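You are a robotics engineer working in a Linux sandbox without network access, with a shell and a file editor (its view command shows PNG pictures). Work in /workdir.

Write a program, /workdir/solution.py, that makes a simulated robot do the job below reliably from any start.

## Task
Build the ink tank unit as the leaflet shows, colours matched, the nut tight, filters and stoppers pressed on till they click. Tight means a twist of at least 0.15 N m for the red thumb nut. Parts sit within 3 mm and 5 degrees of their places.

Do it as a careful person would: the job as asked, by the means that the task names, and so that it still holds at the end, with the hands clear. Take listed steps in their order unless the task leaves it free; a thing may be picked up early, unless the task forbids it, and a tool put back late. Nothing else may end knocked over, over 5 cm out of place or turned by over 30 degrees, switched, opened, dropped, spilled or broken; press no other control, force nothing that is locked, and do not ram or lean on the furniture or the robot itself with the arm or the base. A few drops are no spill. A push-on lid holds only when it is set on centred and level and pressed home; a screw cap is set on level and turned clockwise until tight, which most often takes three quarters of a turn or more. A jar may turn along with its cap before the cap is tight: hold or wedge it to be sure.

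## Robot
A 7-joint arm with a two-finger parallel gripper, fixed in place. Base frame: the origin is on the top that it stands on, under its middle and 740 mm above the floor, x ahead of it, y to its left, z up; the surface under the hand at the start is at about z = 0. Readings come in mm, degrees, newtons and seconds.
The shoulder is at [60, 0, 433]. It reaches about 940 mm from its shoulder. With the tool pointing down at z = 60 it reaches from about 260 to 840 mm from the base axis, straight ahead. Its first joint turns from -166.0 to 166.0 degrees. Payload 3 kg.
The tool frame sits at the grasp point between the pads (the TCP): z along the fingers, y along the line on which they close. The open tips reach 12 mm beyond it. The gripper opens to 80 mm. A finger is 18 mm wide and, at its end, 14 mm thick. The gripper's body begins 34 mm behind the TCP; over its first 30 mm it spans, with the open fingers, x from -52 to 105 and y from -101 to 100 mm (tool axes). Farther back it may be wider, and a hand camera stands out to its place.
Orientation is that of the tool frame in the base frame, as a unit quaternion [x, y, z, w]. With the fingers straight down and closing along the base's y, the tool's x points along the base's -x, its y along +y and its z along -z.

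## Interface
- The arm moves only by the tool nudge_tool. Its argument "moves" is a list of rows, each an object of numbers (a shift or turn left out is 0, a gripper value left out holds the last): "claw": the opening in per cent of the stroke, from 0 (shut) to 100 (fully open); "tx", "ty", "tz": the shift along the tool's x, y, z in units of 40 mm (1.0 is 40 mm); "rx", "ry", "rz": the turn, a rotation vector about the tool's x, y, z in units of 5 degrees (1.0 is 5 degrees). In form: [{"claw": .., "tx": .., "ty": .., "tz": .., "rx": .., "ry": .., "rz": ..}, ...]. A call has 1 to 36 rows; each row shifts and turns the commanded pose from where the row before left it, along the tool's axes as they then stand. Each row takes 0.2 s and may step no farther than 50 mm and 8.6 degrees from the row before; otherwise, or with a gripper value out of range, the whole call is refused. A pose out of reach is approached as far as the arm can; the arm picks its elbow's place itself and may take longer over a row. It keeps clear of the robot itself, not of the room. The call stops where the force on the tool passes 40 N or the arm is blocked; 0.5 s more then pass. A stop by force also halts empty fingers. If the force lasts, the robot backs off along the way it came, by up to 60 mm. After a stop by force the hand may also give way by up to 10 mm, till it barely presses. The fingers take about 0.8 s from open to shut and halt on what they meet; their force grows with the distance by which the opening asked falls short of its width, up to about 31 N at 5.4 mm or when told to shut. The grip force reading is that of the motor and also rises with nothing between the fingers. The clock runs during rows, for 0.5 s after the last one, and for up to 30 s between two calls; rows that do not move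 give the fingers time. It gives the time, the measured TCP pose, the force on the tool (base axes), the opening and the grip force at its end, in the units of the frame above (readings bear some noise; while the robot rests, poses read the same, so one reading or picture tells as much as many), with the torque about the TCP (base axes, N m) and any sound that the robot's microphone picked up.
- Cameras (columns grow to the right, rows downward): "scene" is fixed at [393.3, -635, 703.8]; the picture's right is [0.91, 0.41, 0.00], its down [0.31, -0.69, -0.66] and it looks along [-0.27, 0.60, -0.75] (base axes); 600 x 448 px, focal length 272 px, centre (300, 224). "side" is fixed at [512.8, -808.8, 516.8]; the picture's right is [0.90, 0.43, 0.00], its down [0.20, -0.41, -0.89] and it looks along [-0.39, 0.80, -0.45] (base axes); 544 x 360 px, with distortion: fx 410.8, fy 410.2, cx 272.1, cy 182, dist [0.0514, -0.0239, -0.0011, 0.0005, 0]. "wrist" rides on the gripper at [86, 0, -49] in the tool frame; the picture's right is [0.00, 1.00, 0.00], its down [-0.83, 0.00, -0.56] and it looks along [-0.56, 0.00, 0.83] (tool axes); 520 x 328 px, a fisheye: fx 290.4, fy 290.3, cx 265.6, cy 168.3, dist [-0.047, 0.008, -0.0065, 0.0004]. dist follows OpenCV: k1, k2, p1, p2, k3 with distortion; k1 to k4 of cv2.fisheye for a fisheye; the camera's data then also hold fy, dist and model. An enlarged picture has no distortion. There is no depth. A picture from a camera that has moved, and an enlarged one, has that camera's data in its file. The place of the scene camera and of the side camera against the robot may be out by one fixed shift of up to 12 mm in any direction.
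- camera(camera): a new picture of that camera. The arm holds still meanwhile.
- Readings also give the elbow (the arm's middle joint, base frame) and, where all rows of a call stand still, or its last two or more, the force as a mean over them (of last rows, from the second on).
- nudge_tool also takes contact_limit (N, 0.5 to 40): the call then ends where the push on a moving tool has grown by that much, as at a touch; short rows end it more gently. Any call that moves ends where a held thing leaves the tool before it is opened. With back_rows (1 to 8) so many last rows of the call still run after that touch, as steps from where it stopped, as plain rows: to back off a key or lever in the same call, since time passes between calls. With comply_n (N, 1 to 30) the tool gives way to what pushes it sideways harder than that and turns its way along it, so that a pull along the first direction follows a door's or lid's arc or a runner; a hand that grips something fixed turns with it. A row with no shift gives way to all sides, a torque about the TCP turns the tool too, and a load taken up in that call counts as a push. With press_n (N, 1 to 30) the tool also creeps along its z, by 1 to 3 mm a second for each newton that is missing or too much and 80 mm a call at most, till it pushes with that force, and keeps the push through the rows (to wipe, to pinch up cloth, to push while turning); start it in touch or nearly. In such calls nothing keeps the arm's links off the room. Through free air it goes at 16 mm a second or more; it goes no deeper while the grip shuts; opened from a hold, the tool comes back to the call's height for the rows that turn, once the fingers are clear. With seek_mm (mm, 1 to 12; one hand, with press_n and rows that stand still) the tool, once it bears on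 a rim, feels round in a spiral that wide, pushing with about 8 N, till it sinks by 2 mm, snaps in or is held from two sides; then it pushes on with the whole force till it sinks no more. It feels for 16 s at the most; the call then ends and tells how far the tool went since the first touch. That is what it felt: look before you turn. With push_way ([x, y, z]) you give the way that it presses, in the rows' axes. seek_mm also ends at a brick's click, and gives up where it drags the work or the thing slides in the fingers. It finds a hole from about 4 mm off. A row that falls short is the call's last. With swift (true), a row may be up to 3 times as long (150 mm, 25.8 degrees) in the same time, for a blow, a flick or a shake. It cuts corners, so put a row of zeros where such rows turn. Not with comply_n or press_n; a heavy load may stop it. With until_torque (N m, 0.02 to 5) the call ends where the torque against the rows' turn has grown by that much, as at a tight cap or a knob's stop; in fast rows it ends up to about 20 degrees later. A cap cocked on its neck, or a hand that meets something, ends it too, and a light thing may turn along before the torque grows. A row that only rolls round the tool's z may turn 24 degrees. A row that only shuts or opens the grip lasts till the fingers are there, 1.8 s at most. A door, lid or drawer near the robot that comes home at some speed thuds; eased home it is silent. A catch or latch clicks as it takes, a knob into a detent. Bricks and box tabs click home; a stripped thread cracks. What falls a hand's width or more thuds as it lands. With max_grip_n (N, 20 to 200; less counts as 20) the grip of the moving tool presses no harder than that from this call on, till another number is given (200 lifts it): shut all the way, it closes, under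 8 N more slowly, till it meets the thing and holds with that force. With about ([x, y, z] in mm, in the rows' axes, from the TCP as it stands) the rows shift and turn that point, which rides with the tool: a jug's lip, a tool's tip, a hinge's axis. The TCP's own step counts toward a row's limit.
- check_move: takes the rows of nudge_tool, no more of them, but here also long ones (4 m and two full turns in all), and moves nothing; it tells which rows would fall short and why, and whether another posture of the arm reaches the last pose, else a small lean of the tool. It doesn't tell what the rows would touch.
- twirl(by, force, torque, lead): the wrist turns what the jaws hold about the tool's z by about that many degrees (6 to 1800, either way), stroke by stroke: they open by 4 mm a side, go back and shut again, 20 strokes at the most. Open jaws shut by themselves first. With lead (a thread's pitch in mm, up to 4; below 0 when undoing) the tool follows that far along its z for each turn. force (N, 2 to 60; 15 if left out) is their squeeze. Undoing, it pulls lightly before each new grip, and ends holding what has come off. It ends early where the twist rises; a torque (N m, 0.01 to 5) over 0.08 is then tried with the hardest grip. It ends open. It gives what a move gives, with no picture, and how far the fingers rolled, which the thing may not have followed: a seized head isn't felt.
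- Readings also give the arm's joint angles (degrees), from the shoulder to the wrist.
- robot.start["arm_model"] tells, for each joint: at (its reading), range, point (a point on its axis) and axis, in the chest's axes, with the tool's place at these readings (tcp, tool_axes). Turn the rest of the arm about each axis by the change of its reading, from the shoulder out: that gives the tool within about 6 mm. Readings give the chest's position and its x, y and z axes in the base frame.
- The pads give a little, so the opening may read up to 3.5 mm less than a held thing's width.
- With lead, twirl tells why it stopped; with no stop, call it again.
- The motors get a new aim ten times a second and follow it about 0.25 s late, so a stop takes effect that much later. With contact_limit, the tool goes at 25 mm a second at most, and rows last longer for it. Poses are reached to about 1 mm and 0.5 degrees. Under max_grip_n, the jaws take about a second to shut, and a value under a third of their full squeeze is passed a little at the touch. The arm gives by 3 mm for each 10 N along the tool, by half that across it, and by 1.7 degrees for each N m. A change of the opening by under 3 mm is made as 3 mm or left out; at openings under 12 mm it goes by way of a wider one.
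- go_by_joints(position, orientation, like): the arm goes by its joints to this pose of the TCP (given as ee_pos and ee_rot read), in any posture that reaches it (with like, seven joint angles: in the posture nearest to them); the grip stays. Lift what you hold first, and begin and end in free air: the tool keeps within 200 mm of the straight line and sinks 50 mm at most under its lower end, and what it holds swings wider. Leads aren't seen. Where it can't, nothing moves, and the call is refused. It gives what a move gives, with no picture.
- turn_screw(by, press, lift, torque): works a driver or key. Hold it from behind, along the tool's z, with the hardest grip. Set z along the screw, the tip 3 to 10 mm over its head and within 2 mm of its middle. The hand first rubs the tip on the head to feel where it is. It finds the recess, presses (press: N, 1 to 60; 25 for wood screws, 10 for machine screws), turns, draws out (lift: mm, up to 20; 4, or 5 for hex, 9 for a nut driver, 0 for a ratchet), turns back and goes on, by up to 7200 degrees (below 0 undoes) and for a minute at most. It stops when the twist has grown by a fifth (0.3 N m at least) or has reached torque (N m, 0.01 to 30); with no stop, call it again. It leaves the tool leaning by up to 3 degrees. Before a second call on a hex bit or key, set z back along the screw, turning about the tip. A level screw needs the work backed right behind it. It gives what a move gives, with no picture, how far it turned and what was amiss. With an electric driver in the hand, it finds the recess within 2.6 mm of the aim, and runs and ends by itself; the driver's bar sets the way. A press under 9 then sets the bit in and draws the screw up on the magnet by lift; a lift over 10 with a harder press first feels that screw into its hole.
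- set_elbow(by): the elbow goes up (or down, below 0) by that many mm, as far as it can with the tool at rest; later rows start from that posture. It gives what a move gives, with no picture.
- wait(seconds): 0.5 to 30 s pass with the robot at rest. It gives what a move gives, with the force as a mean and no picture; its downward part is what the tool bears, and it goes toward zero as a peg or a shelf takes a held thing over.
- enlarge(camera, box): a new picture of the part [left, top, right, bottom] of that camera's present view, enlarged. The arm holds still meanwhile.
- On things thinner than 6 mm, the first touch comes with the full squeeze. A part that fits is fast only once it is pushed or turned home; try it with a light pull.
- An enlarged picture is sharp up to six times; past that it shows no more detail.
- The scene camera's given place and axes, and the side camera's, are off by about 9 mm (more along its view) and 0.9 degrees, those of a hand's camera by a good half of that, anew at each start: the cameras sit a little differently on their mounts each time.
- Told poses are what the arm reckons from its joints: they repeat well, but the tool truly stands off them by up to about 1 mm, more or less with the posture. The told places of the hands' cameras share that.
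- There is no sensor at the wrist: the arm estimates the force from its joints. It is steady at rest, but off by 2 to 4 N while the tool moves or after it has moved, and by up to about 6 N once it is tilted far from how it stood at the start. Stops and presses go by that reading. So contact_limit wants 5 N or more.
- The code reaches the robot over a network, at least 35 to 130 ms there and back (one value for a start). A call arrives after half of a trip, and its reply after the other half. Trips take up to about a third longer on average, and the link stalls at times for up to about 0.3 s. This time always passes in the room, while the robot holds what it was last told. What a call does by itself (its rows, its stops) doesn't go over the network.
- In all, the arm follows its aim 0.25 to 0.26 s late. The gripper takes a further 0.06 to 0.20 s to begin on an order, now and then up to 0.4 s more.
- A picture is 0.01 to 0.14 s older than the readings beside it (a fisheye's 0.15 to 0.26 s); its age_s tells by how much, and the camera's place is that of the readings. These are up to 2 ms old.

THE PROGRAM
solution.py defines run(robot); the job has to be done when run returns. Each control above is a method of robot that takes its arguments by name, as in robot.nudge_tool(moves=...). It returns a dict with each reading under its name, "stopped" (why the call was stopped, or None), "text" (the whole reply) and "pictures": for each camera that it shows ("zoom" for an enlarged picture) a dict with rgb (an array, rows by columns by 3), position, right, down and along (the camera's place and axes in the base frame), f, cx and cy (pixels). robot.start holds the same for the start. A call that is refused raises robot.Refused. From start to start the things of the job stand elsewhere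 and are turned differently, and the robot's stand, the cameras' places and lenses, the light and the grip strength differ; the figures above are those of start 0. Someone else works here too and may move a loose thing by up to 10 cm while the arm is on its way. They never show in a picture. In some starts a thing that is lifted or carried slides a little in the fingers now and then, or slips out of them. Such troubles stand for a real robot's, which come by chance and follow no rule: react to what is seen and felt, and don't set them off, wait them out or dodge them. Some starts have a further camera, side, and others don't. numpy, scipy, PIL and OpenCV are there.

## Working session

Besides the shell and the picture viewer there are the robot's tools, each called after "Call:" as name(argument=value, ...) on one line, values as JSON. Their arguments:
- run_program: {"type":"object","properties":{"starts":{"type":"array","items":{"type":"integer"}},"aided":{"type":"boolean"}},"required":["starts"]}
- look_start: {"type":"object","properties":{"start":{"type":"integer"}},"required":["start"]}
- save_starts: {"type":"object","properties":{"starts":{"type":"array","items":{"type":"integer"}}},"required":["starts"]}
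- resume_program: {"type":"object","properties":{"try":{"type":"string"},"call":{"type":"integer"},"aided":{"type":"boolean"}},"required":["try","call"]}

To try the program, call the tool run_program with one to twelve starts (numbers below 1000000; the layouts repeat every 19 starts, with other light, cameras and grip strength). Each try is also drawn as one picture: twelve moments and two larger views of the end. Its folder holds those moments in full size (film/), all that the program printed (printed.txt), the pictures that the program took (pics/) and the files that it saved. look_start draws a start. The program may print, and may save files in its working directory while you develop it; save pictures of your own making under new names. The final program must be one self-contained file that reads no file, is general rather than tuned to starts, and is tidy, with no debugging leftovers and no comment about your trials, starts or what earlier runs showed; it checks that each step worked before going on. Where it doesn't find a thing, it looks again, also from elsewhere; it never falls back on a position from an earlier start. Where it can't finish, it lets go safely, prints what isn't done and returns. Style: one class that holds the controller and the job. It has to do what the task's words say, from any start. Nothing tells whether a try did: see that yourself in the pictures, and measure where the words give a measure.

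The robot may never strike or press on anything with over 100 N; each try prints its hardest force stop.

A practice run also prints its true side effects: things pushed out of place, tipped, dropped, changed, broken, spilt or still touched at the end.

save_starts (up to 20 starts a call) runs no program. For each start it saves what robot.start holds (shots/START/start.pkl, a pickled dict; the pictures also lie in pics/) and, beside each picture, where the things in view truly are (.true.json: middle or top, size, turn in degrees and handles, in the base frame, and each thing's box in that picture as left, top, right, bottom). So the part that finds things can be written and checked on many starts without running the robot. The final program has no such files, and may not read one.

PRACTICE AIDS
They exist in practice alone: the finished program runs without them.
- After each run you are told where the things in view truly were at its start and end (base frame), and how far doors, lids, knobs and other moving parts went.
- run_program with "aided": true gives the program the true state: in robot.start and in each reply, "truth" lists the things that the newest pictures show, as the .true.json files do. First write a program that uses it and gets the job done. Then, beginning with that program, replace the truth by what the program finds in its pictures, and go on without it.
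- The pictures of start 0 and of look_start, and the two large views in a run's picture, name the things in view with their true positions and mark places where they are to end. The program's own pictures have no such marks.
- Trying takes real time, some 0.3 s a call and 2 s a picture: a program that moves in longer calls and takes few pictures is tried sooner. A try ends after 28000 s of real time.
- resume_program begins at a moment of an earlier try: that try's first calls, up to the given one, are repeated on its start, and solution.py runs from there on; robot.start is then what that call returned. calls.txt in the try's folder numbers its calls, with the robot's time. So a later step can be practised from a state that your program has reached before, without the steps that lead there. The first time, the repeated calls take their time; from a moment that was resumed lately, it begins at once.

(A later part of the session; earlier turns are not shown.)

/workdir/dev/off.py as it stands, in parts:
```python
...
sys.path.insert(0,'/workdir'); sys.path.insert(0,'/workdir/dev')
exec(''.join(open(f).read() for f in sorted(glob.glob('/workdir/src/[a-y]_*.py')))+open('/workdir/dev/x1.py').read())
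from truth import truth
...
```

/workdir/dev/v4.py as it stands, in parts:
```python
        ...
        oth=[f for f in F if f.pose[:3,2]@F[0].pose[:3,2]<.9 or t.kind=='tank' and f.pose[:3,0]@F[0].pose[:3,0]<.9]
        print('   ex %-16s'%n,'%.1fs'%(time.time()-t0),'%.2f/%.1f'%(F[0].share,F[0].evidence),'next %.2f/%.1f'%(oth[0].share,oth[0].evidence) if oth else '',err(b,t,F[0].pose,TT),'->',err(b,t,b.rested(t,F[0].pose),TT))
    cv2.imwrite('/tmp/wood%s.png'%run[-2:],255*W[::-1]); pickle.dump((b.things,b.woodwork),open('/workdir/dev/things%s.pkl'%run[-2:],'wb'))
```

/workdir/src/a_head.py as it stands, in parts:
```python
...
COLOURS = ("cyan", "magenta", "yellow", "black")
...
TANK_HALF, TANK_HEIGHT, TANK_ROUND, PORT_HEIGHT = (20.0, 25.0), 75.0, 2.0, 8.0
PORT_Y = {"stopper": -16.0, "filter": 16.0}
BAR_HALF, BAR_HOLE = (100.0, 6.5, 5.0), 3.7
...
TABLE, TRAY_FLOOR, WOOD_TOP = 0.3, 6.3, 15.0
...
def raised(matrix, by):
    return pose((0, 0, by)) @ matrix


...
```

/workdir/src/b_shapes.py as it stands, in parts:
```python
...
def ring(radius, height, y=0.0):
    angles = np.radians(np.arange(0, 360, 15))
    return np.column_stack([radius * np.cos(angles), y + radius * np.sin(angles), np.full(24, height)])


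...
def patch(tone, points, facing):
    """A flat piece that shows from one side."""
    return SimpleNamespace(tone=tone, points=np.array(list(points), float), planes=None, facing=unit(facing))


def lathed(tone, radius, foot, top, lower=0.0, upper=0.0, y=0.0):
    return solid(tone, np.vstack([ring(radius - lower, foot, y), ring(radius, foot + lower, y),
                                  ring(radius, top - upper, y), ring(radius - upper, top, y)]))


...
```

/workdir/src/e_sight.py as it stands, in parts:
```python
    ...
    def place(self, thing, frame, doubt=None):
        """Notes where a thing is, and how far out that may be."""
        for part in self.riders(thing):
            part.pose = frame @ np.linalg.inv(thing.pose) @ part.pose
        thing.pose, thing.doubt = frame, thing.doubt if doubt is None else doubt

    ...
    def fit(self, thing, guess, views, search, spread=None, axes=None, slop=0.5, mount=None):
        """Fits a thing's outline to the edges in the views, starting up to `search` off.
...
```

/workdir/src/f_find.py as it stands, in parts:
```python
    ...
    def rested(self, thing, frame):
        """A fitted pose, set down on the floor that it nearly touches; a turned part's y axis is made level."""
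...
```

View /tmp/a.png

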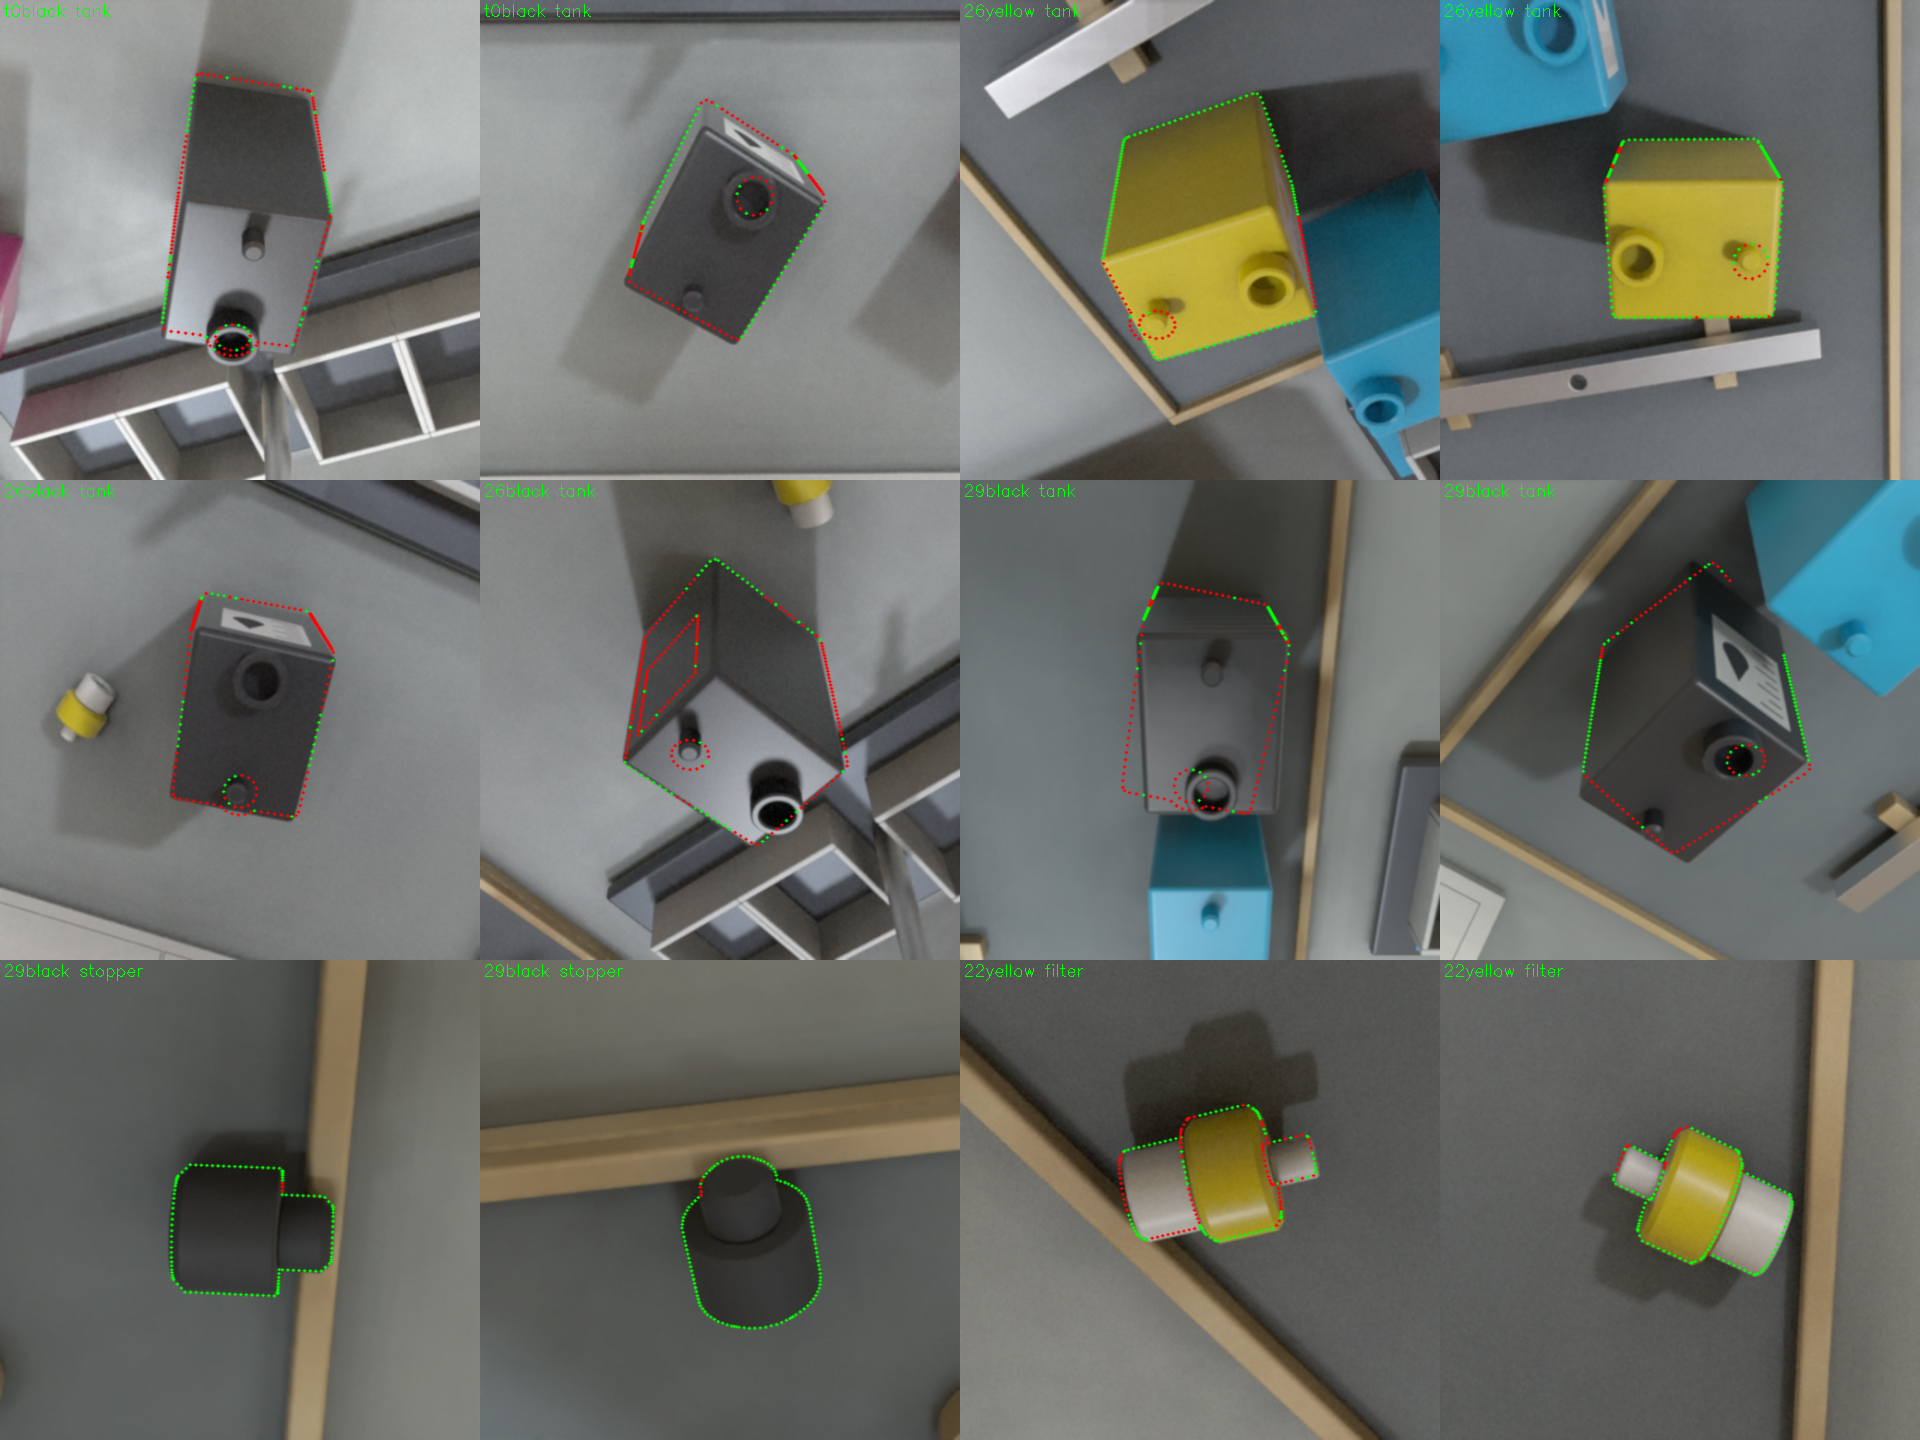

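View /tmp/b.png

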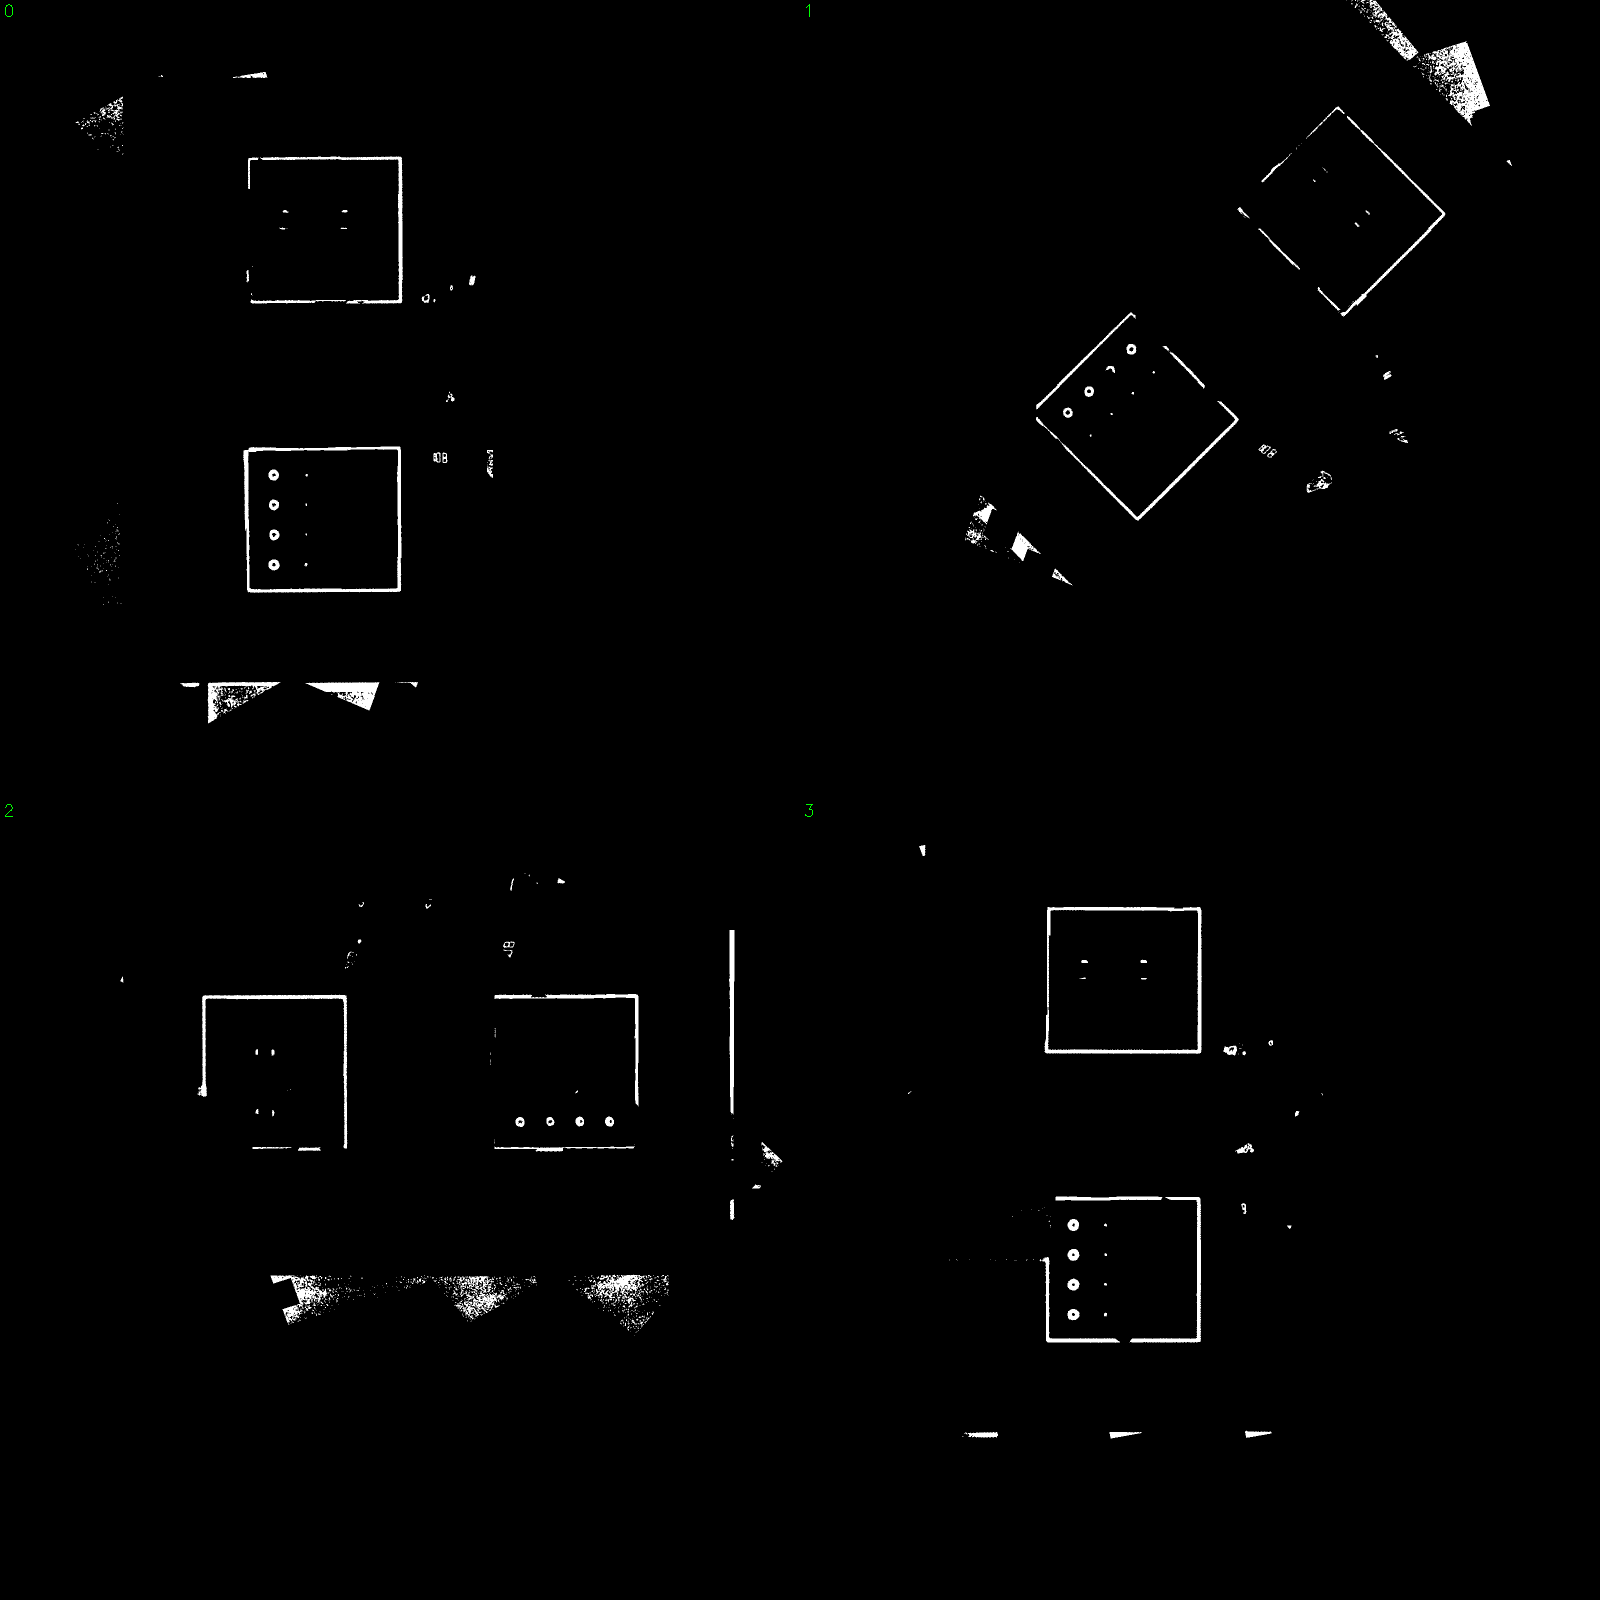

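```bash
cd /workdir && cat > dev/sub.py <<'E'
def sub(f,a,b,n=1):
    f='/workdir/src/'+{'A':'a_head','B':'b_shapes','C':'c_motion','D':'d_look','E':'e_sight','F':'f_find','G':'g_plan','H':'h_job'}[f]+'.py'
    s=open(f).read(); assert s.count(a)>=1,(f,a); assert n==0 or s.count(a)==1,('many',f,a); open(f,'w').write(s.replace(a,b))
E
python3 - <<'E'
import sys; sys.path.insert(0,'/workdir/dev')
from sub import sub
sub('B','''                lathed(colour, 7.5, TANK_HEIGHT, top, 0, 0.5, PORT_Y["stopper"]),
                lathed(colour, 3.0, TANK_HEIGHT, top, 0, 0.7, PORT_Y["filter"]),
                patch("dark", ring(4.9, top, PORT_Y["stopper"]), up),''','''                patch("edge", product(*((0.5 - half, half - 0.5) for half in TANK_HALF), [TANK_HEIGHT - 0.5]), up),
                lathed("edge", 7.5, TANK_HEIGHT, top, 0, 0.5, PORT_Y["stopper"]),
                lathed("edge", 3.0, TANK_HEIGHT, top, 0, 0.7, PORT_Y["filter"]),
                patch("dark", ring(4.9, top, PORT_Y["stopper"]), up),''')
sub('B','@ part.facing < 0.25','@ part.facing < 0.17')
sub('B','''        lengths = np.linalg.norm(sides, axis=1) + 1e-9
''','''        lengths = np.linalg.norm(pixels[np.roll(loop, -1)] - pixels[loop], axis=1) * depths.mean() / view.f + 1e-9
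''')
sub('B','''9.0 if other.tone == part.tone != "dark" else 1.0)''','''9.0 if other.tone == part.tone in COLOURS else 1.0)''')
sub('B','''        step = np.nan_to_num(sides[0] - sides[1])
''','''        step = np.nan_to_num(sides[0] - sides[1])
        step = np.abs(step) if tone == "edge" else step
''')
sub('B','''np.maximum(slope, -0.4 * slope)''','''np.maximum(slope, -slope if tone == "edge" else -0.4 * slope)''')
sub('B','''        x, y, z = BAR_HALF
        return [patch("white", product((-x, x), (-y, y), [z]), up), patch("dark", ring(BAR_HOLE, z), up)]''','''        x, y, z = BAR_HALF
        return [patch("white", product((0.5 - x, x - 0.5), (0.1 - y, y - 0.1), [z]), up), patch("dark", ring(BAR_HOLE, z), up)]''')
sub('A','"nut": ((12.1,','"nut": ((12.3,')
sub('E','''0.1 if thing.kind in ("holder", "leaflet") else 3''','''0.1 if thing.kind in ("holder", "leaflet") else 1''')
sub('E','''            wide = cv2.morphologyEx(mask, cv2.MORPH_OPEN, np.ones((int(30 * scale) | 1,) * 2, np.uint8))
            marks = 2 * mask
            marks[cv2.dilate(wide, np.ones((31, 31), np.uint8)) > 0] = 1
''','''            brownish = np.float32((colour.real > 0.16) & (np.abs(colour.imag) < 0.45 * colour.real))
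            window = (int(45 * scale) | 1,) * 2
            marks = 2 * mask
            marks[cv2.dilate(np.uint8(cv2.blur(brownish, window) > 0.7), np.ones(window, np.uint8)) > 0] = 1
''')
sub('E','cv2.GaussianBlur(view.logs, (0, 0), 0.2 * scale)','cv2.GaussianBlur(view.logs, (0, 0), 0.6 + 0.15 * scale)')
sub('E','iterations=int(scale < 2)','iterations=2 * int(scale < 2)')
sub('F','''                    self.place(thing, self.rested(thing, fits[0].pose), 0.5)
''','''                    self.place(thing, self.settled(thing, fits[0].pose, views).pose, 0.5)
''')
sub('F','''    def examine(self''','''    def settled(self, thing, frame, views, search=3):
        """Fits a thing anew as it rests, free only to shift and turn on the floor."""
        return self.fit(thing, self.rested(thing, frame), views, search, spread=(5, 5, 0.02, 0.02, 0.02, 10))

    def examine(self''')
sub('F','''        drop = min(lowest - TABLE, lowest - TRAY_FLOOR, key=abs)
        return raised(frame, -drop) if abs(drop) < 2.5 else frame''','''        floor = TABLE if lowest < 2.8 else TRAY_FLOOR
        return raised(frame, floor - lowest) if lowest < TRAY_FLOOR + 2.5 else frame''')
E
sed -i 's/b.rested(t,F\[0\].pose)/b.settled(t,F[0].pose,vs).pose/' dev/v4.py
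(python3 dev/v4.py "range(0,6)" > /tmp/o1.txt 2>&1 &  python3 dev/v4.py "range(6,11)" > /tmp/o2.txt 2>&1; wait); cat /tmp/o1.txt /tmp/o2.txt | grep -v "filter\|stopper"
```

```text
rt0
  leaflet          7.2s 0.61/3.2 v4 next 0.44/0.5 [-2.   2.7  8.2] [-0.1  0.1  0.4]
  black tank       12.7s 0.74/5.1 v2 next 0.49/1.0 [ 0.8  0.5 -0.5] [0.  0.  0.1]
  clamp bar        19.0s 0.91/10.3 v4 next 0.49/1.9 [-0.1  0.2 -1.2] [   0.     0.6 -179.6]
  survey 66s wood 0.2s boxes 300
   ex yellow tank      1.5s 0.86/11.1 next 0.60/4.8 [-0.  -0.1 -0.8] [ 0.1 -0.1  0.3] -> [-0.2  0.1  0.3] [ 0.1 -0.1  0.3]
   ex black tank       1.5s 0.58/4.2 next 0.50/2.3 [-0.3  0.  -2.6] [ 1.5 -0.9  0.5] -> [ 0.5 -0.4  1.2] [ 1.5 -0.9  0.3]
   ex thumb nut        0.4s 0.85/6.4 next 0.51/1.4 [ 0.5 -0.2  0.4] 2.2 -> [ 0.4 -0.2  0.3] 0.0
   ex clamp bar        0.5s 0.95/9.1  [ 0.4  0.5 -0.6] [   0.1   -0.1 -179.6] -> [ 0.4  0.5 -0.6] [   0.1   -0.1 -179.6]
rt5
  clamp bar        19.3s 0.96/10.4 v4 next 0.71/6.0 [ 0.4  0.4 -2.3] [  0.1  -0.5 179.9]
  survey 70s wood 0.2s boxes 432
   ex magenta tank     1.3s 0.79/8.9 next 0.71/7.0 [ 0.4 -0.  -0.3] [ 0.1  0.4 -0.1] -> [ 0.4 -0.3  0.5] [ 0.1  0.4 -0.1]
   ex black tank       1.2s 0.81/9.8 next 0.46/1.4 [ 1.5 -0.1 -0.3] [0.2 0.1 0.4] -> [ 1.4 -0.2  0.4] [0.2 0.1 0.4]
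   ex thumb nut        0.3s 0.78/6.1 next 0.40/-0.1 [0.4 0.  0.1] 1.2 -> [ 0.3 -0.   0.3] 0.0
   ex clamp bar        0.5s 0.92/8.3  [-0.1 -0.3 -1.4] [ -0.1  -0.6 179.9] -> [-0.  -0.3 -1.4] [ -0.1  -0.6 179.9]
t20
  clamp bar        18.7s 0.95/8.5 v3 next 0.76/4.2 [-0.4 -1.7  0. ] [-0.1  0.2  0.2]
  survey 69s wood 0.1s boxes 249
   ex cyan tank        1.3s 0.81/9.4 next 0.26/-2.1 [-0.7 -0.5 -0.6] [0.1 0.  0.3] -> [-0.6 -0.6  0.3] [0.1 0.  0.3]
   ex black tank       1.3s 0.81/9.6 next 0.68/6.3 [-0.3  0.  -1.4] [0.1 0.1 0.2] -> [-0.4 -0.3  0.4] [0.1 0.1 0.1]
   ex thumb nut        0.3s 0.80/6.4 next 0.40/0.0 [-0.6 -0.2 -0.4] 1.5 -> [-0.5 -0.3  0.3] 0.0
   ex clamp bar        0.5s 0.91/7.5  [-0.2  0.3 -1.2] [ 0.7 -0.1  0.3] -> [-0.3  0.3 -1.2] [ 0.7 -0.1  0.3]
t21
  black tank       16.1s 0.80/4.9 v2 next 0.54/1.5 [ 0.2 -0.4 -1.3] [0.1 0.2 0.5]
  clamp bar        20.1s 0.95/10.8 v4 next 0.55/2.5 [ 0.1 -0.5 -2.5] [ 0.2  0.  -0. ]
  survey 71s wood 0.2s boxes 317
   ex magenta tank     1.5s 0.71/7.5 next 0.50/2.4 [-0.4 -0.4 -1.4] [-0.   0.4 -0.3] -> [-1.2 -0.5  0.4] [-0.   0.4 -0.4]
   ex black tank       1.3s 0.77/8.6 next 0.63/5.2 [-0.1 -0.5 -1.1] [0.1 0.  0.5] -> [-0.3 -0.5  0.3] [0.1 0.1 0.7]
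   ex thumb nut        0.3s 0.84/7.2 next 0.35/-0.7 [0.4 0.  0.1] 1.4 -> [0.3 0.1 0.3] 0.0
   ex clamp bar        0.5s 0.96/9.2  [ 0.1 -0.2 -1.1] [ -0.    0.8 180. ] -> [ 0.1 -0.2 -1.1] [ -0.    0.8 180. ]
t22
  black tank       14.0s 0.59/2.9 v2 next 0.51/1.2 [-0.4 -0.8  1.3] [-0.2 -0.2  1.2]
  clamp bar        20.4s 0.95/11.3 v4 next 0.64/5.1 [ 0.6 -0.6 -1.5] [ -0.   -0.6 179.9]
  survey 70s wood 0.1s boxes 275
   ex magenta tank     1.6s 0.85/10.9 next 0.67/6.4 [ 0.7  0.  -0.6] [ 0.1  0.1 -0.2] -> [ 0.7 -0.1  0.4] [ 0.1  0.1 -0.1]
   ex black tank       1.4s 0.73/7.8 next 0.49/2.0 [ 0.6 -0.3 -0.5] [-0.1 -1.3 -0.7] -> [0.3 0.  0.8] [-0.1 -1.3 -0.6]
   ex thumb nut        0.3s 0.85/7.1 next 0.42/0.3 [ 0.4 -1.   0.8] 0.8 -> [ 0.3 -0.9  0.3] 0.0
   ex clamp bar        0.6s 0.94/8.7  [ 0.7 -0.3 -0.6] [ -0.2   0.7 180. ] -> [ 0.7 -0.4 -0.6] [ -0.2   0.7 180. ]
t23
  black tank       14.7s 0.81/5.9 v3 next 0.52/1.8 [-0.2 -0.7 -1.9] [ 0.3  0.4 -0.9]
  clamp bar        19.7s 0.89/7.4 v2 next 0.83/4.3 [ 1.2  0.1 -2.4] [1.  0.1 0.1]
  survey 71s wood 0.1s boxes 394
   ex magenta tank     1.2s 0.83/9.8 next 0.63/5.5 [ 0.5 -0.7 -1.1] [-0.1  0.1  0.3] -> [ 0.2 -0.9  0.3] [-0.1  0.1  0.2]
   ex black tank       1.2s 0.80/9.2 next 0.72/7.4 [ 0.5 -0.4 -1.8] [ 0.  -0.7 -0.3] -> [ 0.7 -0.7  0.6] [ 0.  -0.7 -0.3]
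   ex thumb nut        0.4s 0.85/7.5 next 0.39/-0.1 [-0.5 -0.6  0.7] 1.0 -> [-0.4 -0.6  0.3] 0.0
   ex clamp bar        0.5s 0.91/7.9  [ 0.3  0.7 -1.2] [ 0.6 -0.1  0.1] -> [ 0.3  0.7 -1.2] [ 0.6 -0.1  0.1]
t25
  leaflet          6.4s 0.61/2.5 v4 next 0.18/-2.9 [ 0.3 -4.1 -1.8] [-0.   0.1  0.4]
  clamp bar        19.0s 0.90/9.6 v4 next 0.80/7.4 [-0.7 -1.  -1.9] [  -0.1   -0.1 -179.9]
  survey 66s wood 0.1s boxes 233
   ex yellow tank      1.3s 0.85/9.9 next 0.66/6.0 [-0.1 -0.7 -0.9] [ 0.  -0.2  0.1] -> [ 0.1 -0.8  0.4] [ 0.  -0.2  0.2]
   ex black tank       1.2s 0.78/9.3 next 0.53/3.0 [-0.7 -1.3 -0.8] [ 0.1 -0.1  0.6] -> [-0.4 -1.3  0.4] [ 0.1 -0.1  0.6]
   ex thumb nut        0.3s 0.85/7.3 next 0.41/0.2 [-0.8 -0.2 -0.4] 1.3 -> [-0.9 -0.2  0.3] 0.0
   ex clamp bar        0.6s 0.93/8.5  [-0.1 -0.8 -1.2] [0.1 0.1 0.2] -> [-0.1 -0.8 -1.2] [0.1 0.1 0.2]
t26
  black tank       14.6s 0.72/4.8 v2 next 0.48/1.0 [-0.5 -0.9 -1.6] [ 0.6 -0.2  0.1]
  clamp bar        18.8s 0.93/10.2 v4 next 0.51/1.8 [ 0.1 -0.5 -2.4] [ 0. -0. -0.]
  survey 69s wood 0.1s boxes 296
   ex yellow tank      1.2s 0.79/9.1 next 0.70/6.8 [-0.3 -0.6 -0.8] [-0.1  0.1 -0.4] -> [ 0.  -0.5  0.4] [-0.1  0.1 -0.4]
   ex black tank       1.3s 0.75/8.0 next 0.60/4.9 [-0.6 -0.3 -1.4] [-0.  -0.2  0.6] -> [-0.2 -0.8  0.4] [-0.  -0.2  0.3]
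   ex thumb nut        0.3s 0.75/5.6 next 0.44/0.6 [ 0.9 -0.3 -0.2] 4.5 -> [ 0.4 -0.1  0.3] 0.0
   ex clamp bar        0.5s 0.92/8.3  [-0.1 -0.3 -1.4] [  0.    0.1 180. ] -> [-0.1 -0.3 -1.4] [  0.    0.1 180. ]
t27
  leaflet          6.6s 0.79/5.0 v4 next 0.33/-1.1 [ 4.9  1.  -1.7] [-0.  0.  0.]
  thumb nut        0.2s 0.86/4.7 v3  [ 3.2  0.2 -2.9] 2.1
  clamp bar        18.6s 0.91/10.1 v4 next 0.67/2.9 [ 0.4  0.6 -0.6] [ 0.2  0.1 -0. ]
  survey 67s wood 0.1s boxes 228
   ex cyan tank        1.3s 0.77/8.4 next 0.58/4.2 [ 1.   0.8 -1.4] [ 0.2  0.1 -0.2] -> [0.9 0.7 0.4] [ 0.2  0.1 -0.2]
   ex black tank       1.3s 0.76/8.7 next 0.46/1.4 [ 1.4  0.5 -1.4] [-0.3  0.1 -0.3] -> [ 1.2 -0.1  0.5] [-0.3  0.1 -0.5]
   ex thumb nut        0.3s 0.85/7.1 next 0.30/-1.6 [ 0.1 -1.9  0.5] 0.5 -> [ 0.1 -1.8  0.3] 0.0
   ex clamp bar        0.6s 0.92/8.2  [ 1.4  0.3 -0.7] [ -0.4  -0.  179.9] -> [ 1.4  0.3 -0.7] [ -0.4  -0.  179.9]
t28
  black tank       14.2s 0.81/6.0 v2 next 0.46/0.9 [-0.2 -0.7 -1.5] [ 0.5 -0.   0.2]
  clamp bar        19.6s 0.93/8.3 v3 next 0.76/5.5 [-0.5  0.  -2. ] [ 0.8 -0.1  0. ]
  survey 72s wood 0.1s boxes 408
   ex cyan tank        1.4s 0.80/9.1 next 0.60/4.7 [ 0.  -0.1 -1.7] [ 0.8 -0.1  0. ] -> [0.1 0.4 0.7] [ 0.8 -0.1 -0.2]
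   ex black tank       1.3s 0.66/5.9 next 0.38/-0.4 [-0.5 -0.4 -3. ] [ 0.8 -1.5  0.3] -> [ 0.4 -1.2  1.1] [ 0.8 -1.5  0.3]
   ex thumb nut        0.4s 0.82/6.6 next 0.32/-1.2 [-0.4 -0.1 -0.2] 1.3 -> [-0.2 -0.2  0.3] 0.0
   ex clamp bar        0.5s 0.94/8.4  [ 0.3  0.3 -1.6] [-0.6 -0.2  0.1] -> [ 0.2  0.3 -1.6] [-0.6 -0.2  0.1]
t29
  black tank       11.8s 0.38/-0.4 v2 next 0.35/-0.7 [ -40.9 -171.9    4.4] [ -1.4  -1.3 -89.6]
  clamp bar        17.0s 0.95/10.1 v4 next 0.68/4.6 [ 0.1  0.5 -1.5] [-0.1  0.  -0. ]
  survey 61s wood 0.1s boxes 213
   ex magenta tank     1.3s 0.79/9.7 next 0.29/-2.0 [ 0.6  0.7 -0.6] [ 0.   0.  -0.2] -> [0.6 0.8 0.3] [ 0.   0.  -0.2]
   ex black tank       1.3s 0.85/10.7 next 0.28/-2.0 [ 0.4 -0.2 -1.1] [-0.1 -0.2 -0.1] -> [ 0.5 -0.2  0.4] [-0.1 -0.2 -0. ]
   ex thumb nut        0.3s 0.83/7.1 next 0.38/-0.3 [-0.5  0.2  0.7] 1.2 -> [-0.6  0.2  0.3] 0.0
   ex clamp bar        0.5s 0.93/8.7  [-0.3 -0.5 -0.5] [ -0.    0.8 179.9] -> [-0.3 -0.5 -0.5] [ -0.    0.8 179.9]
```

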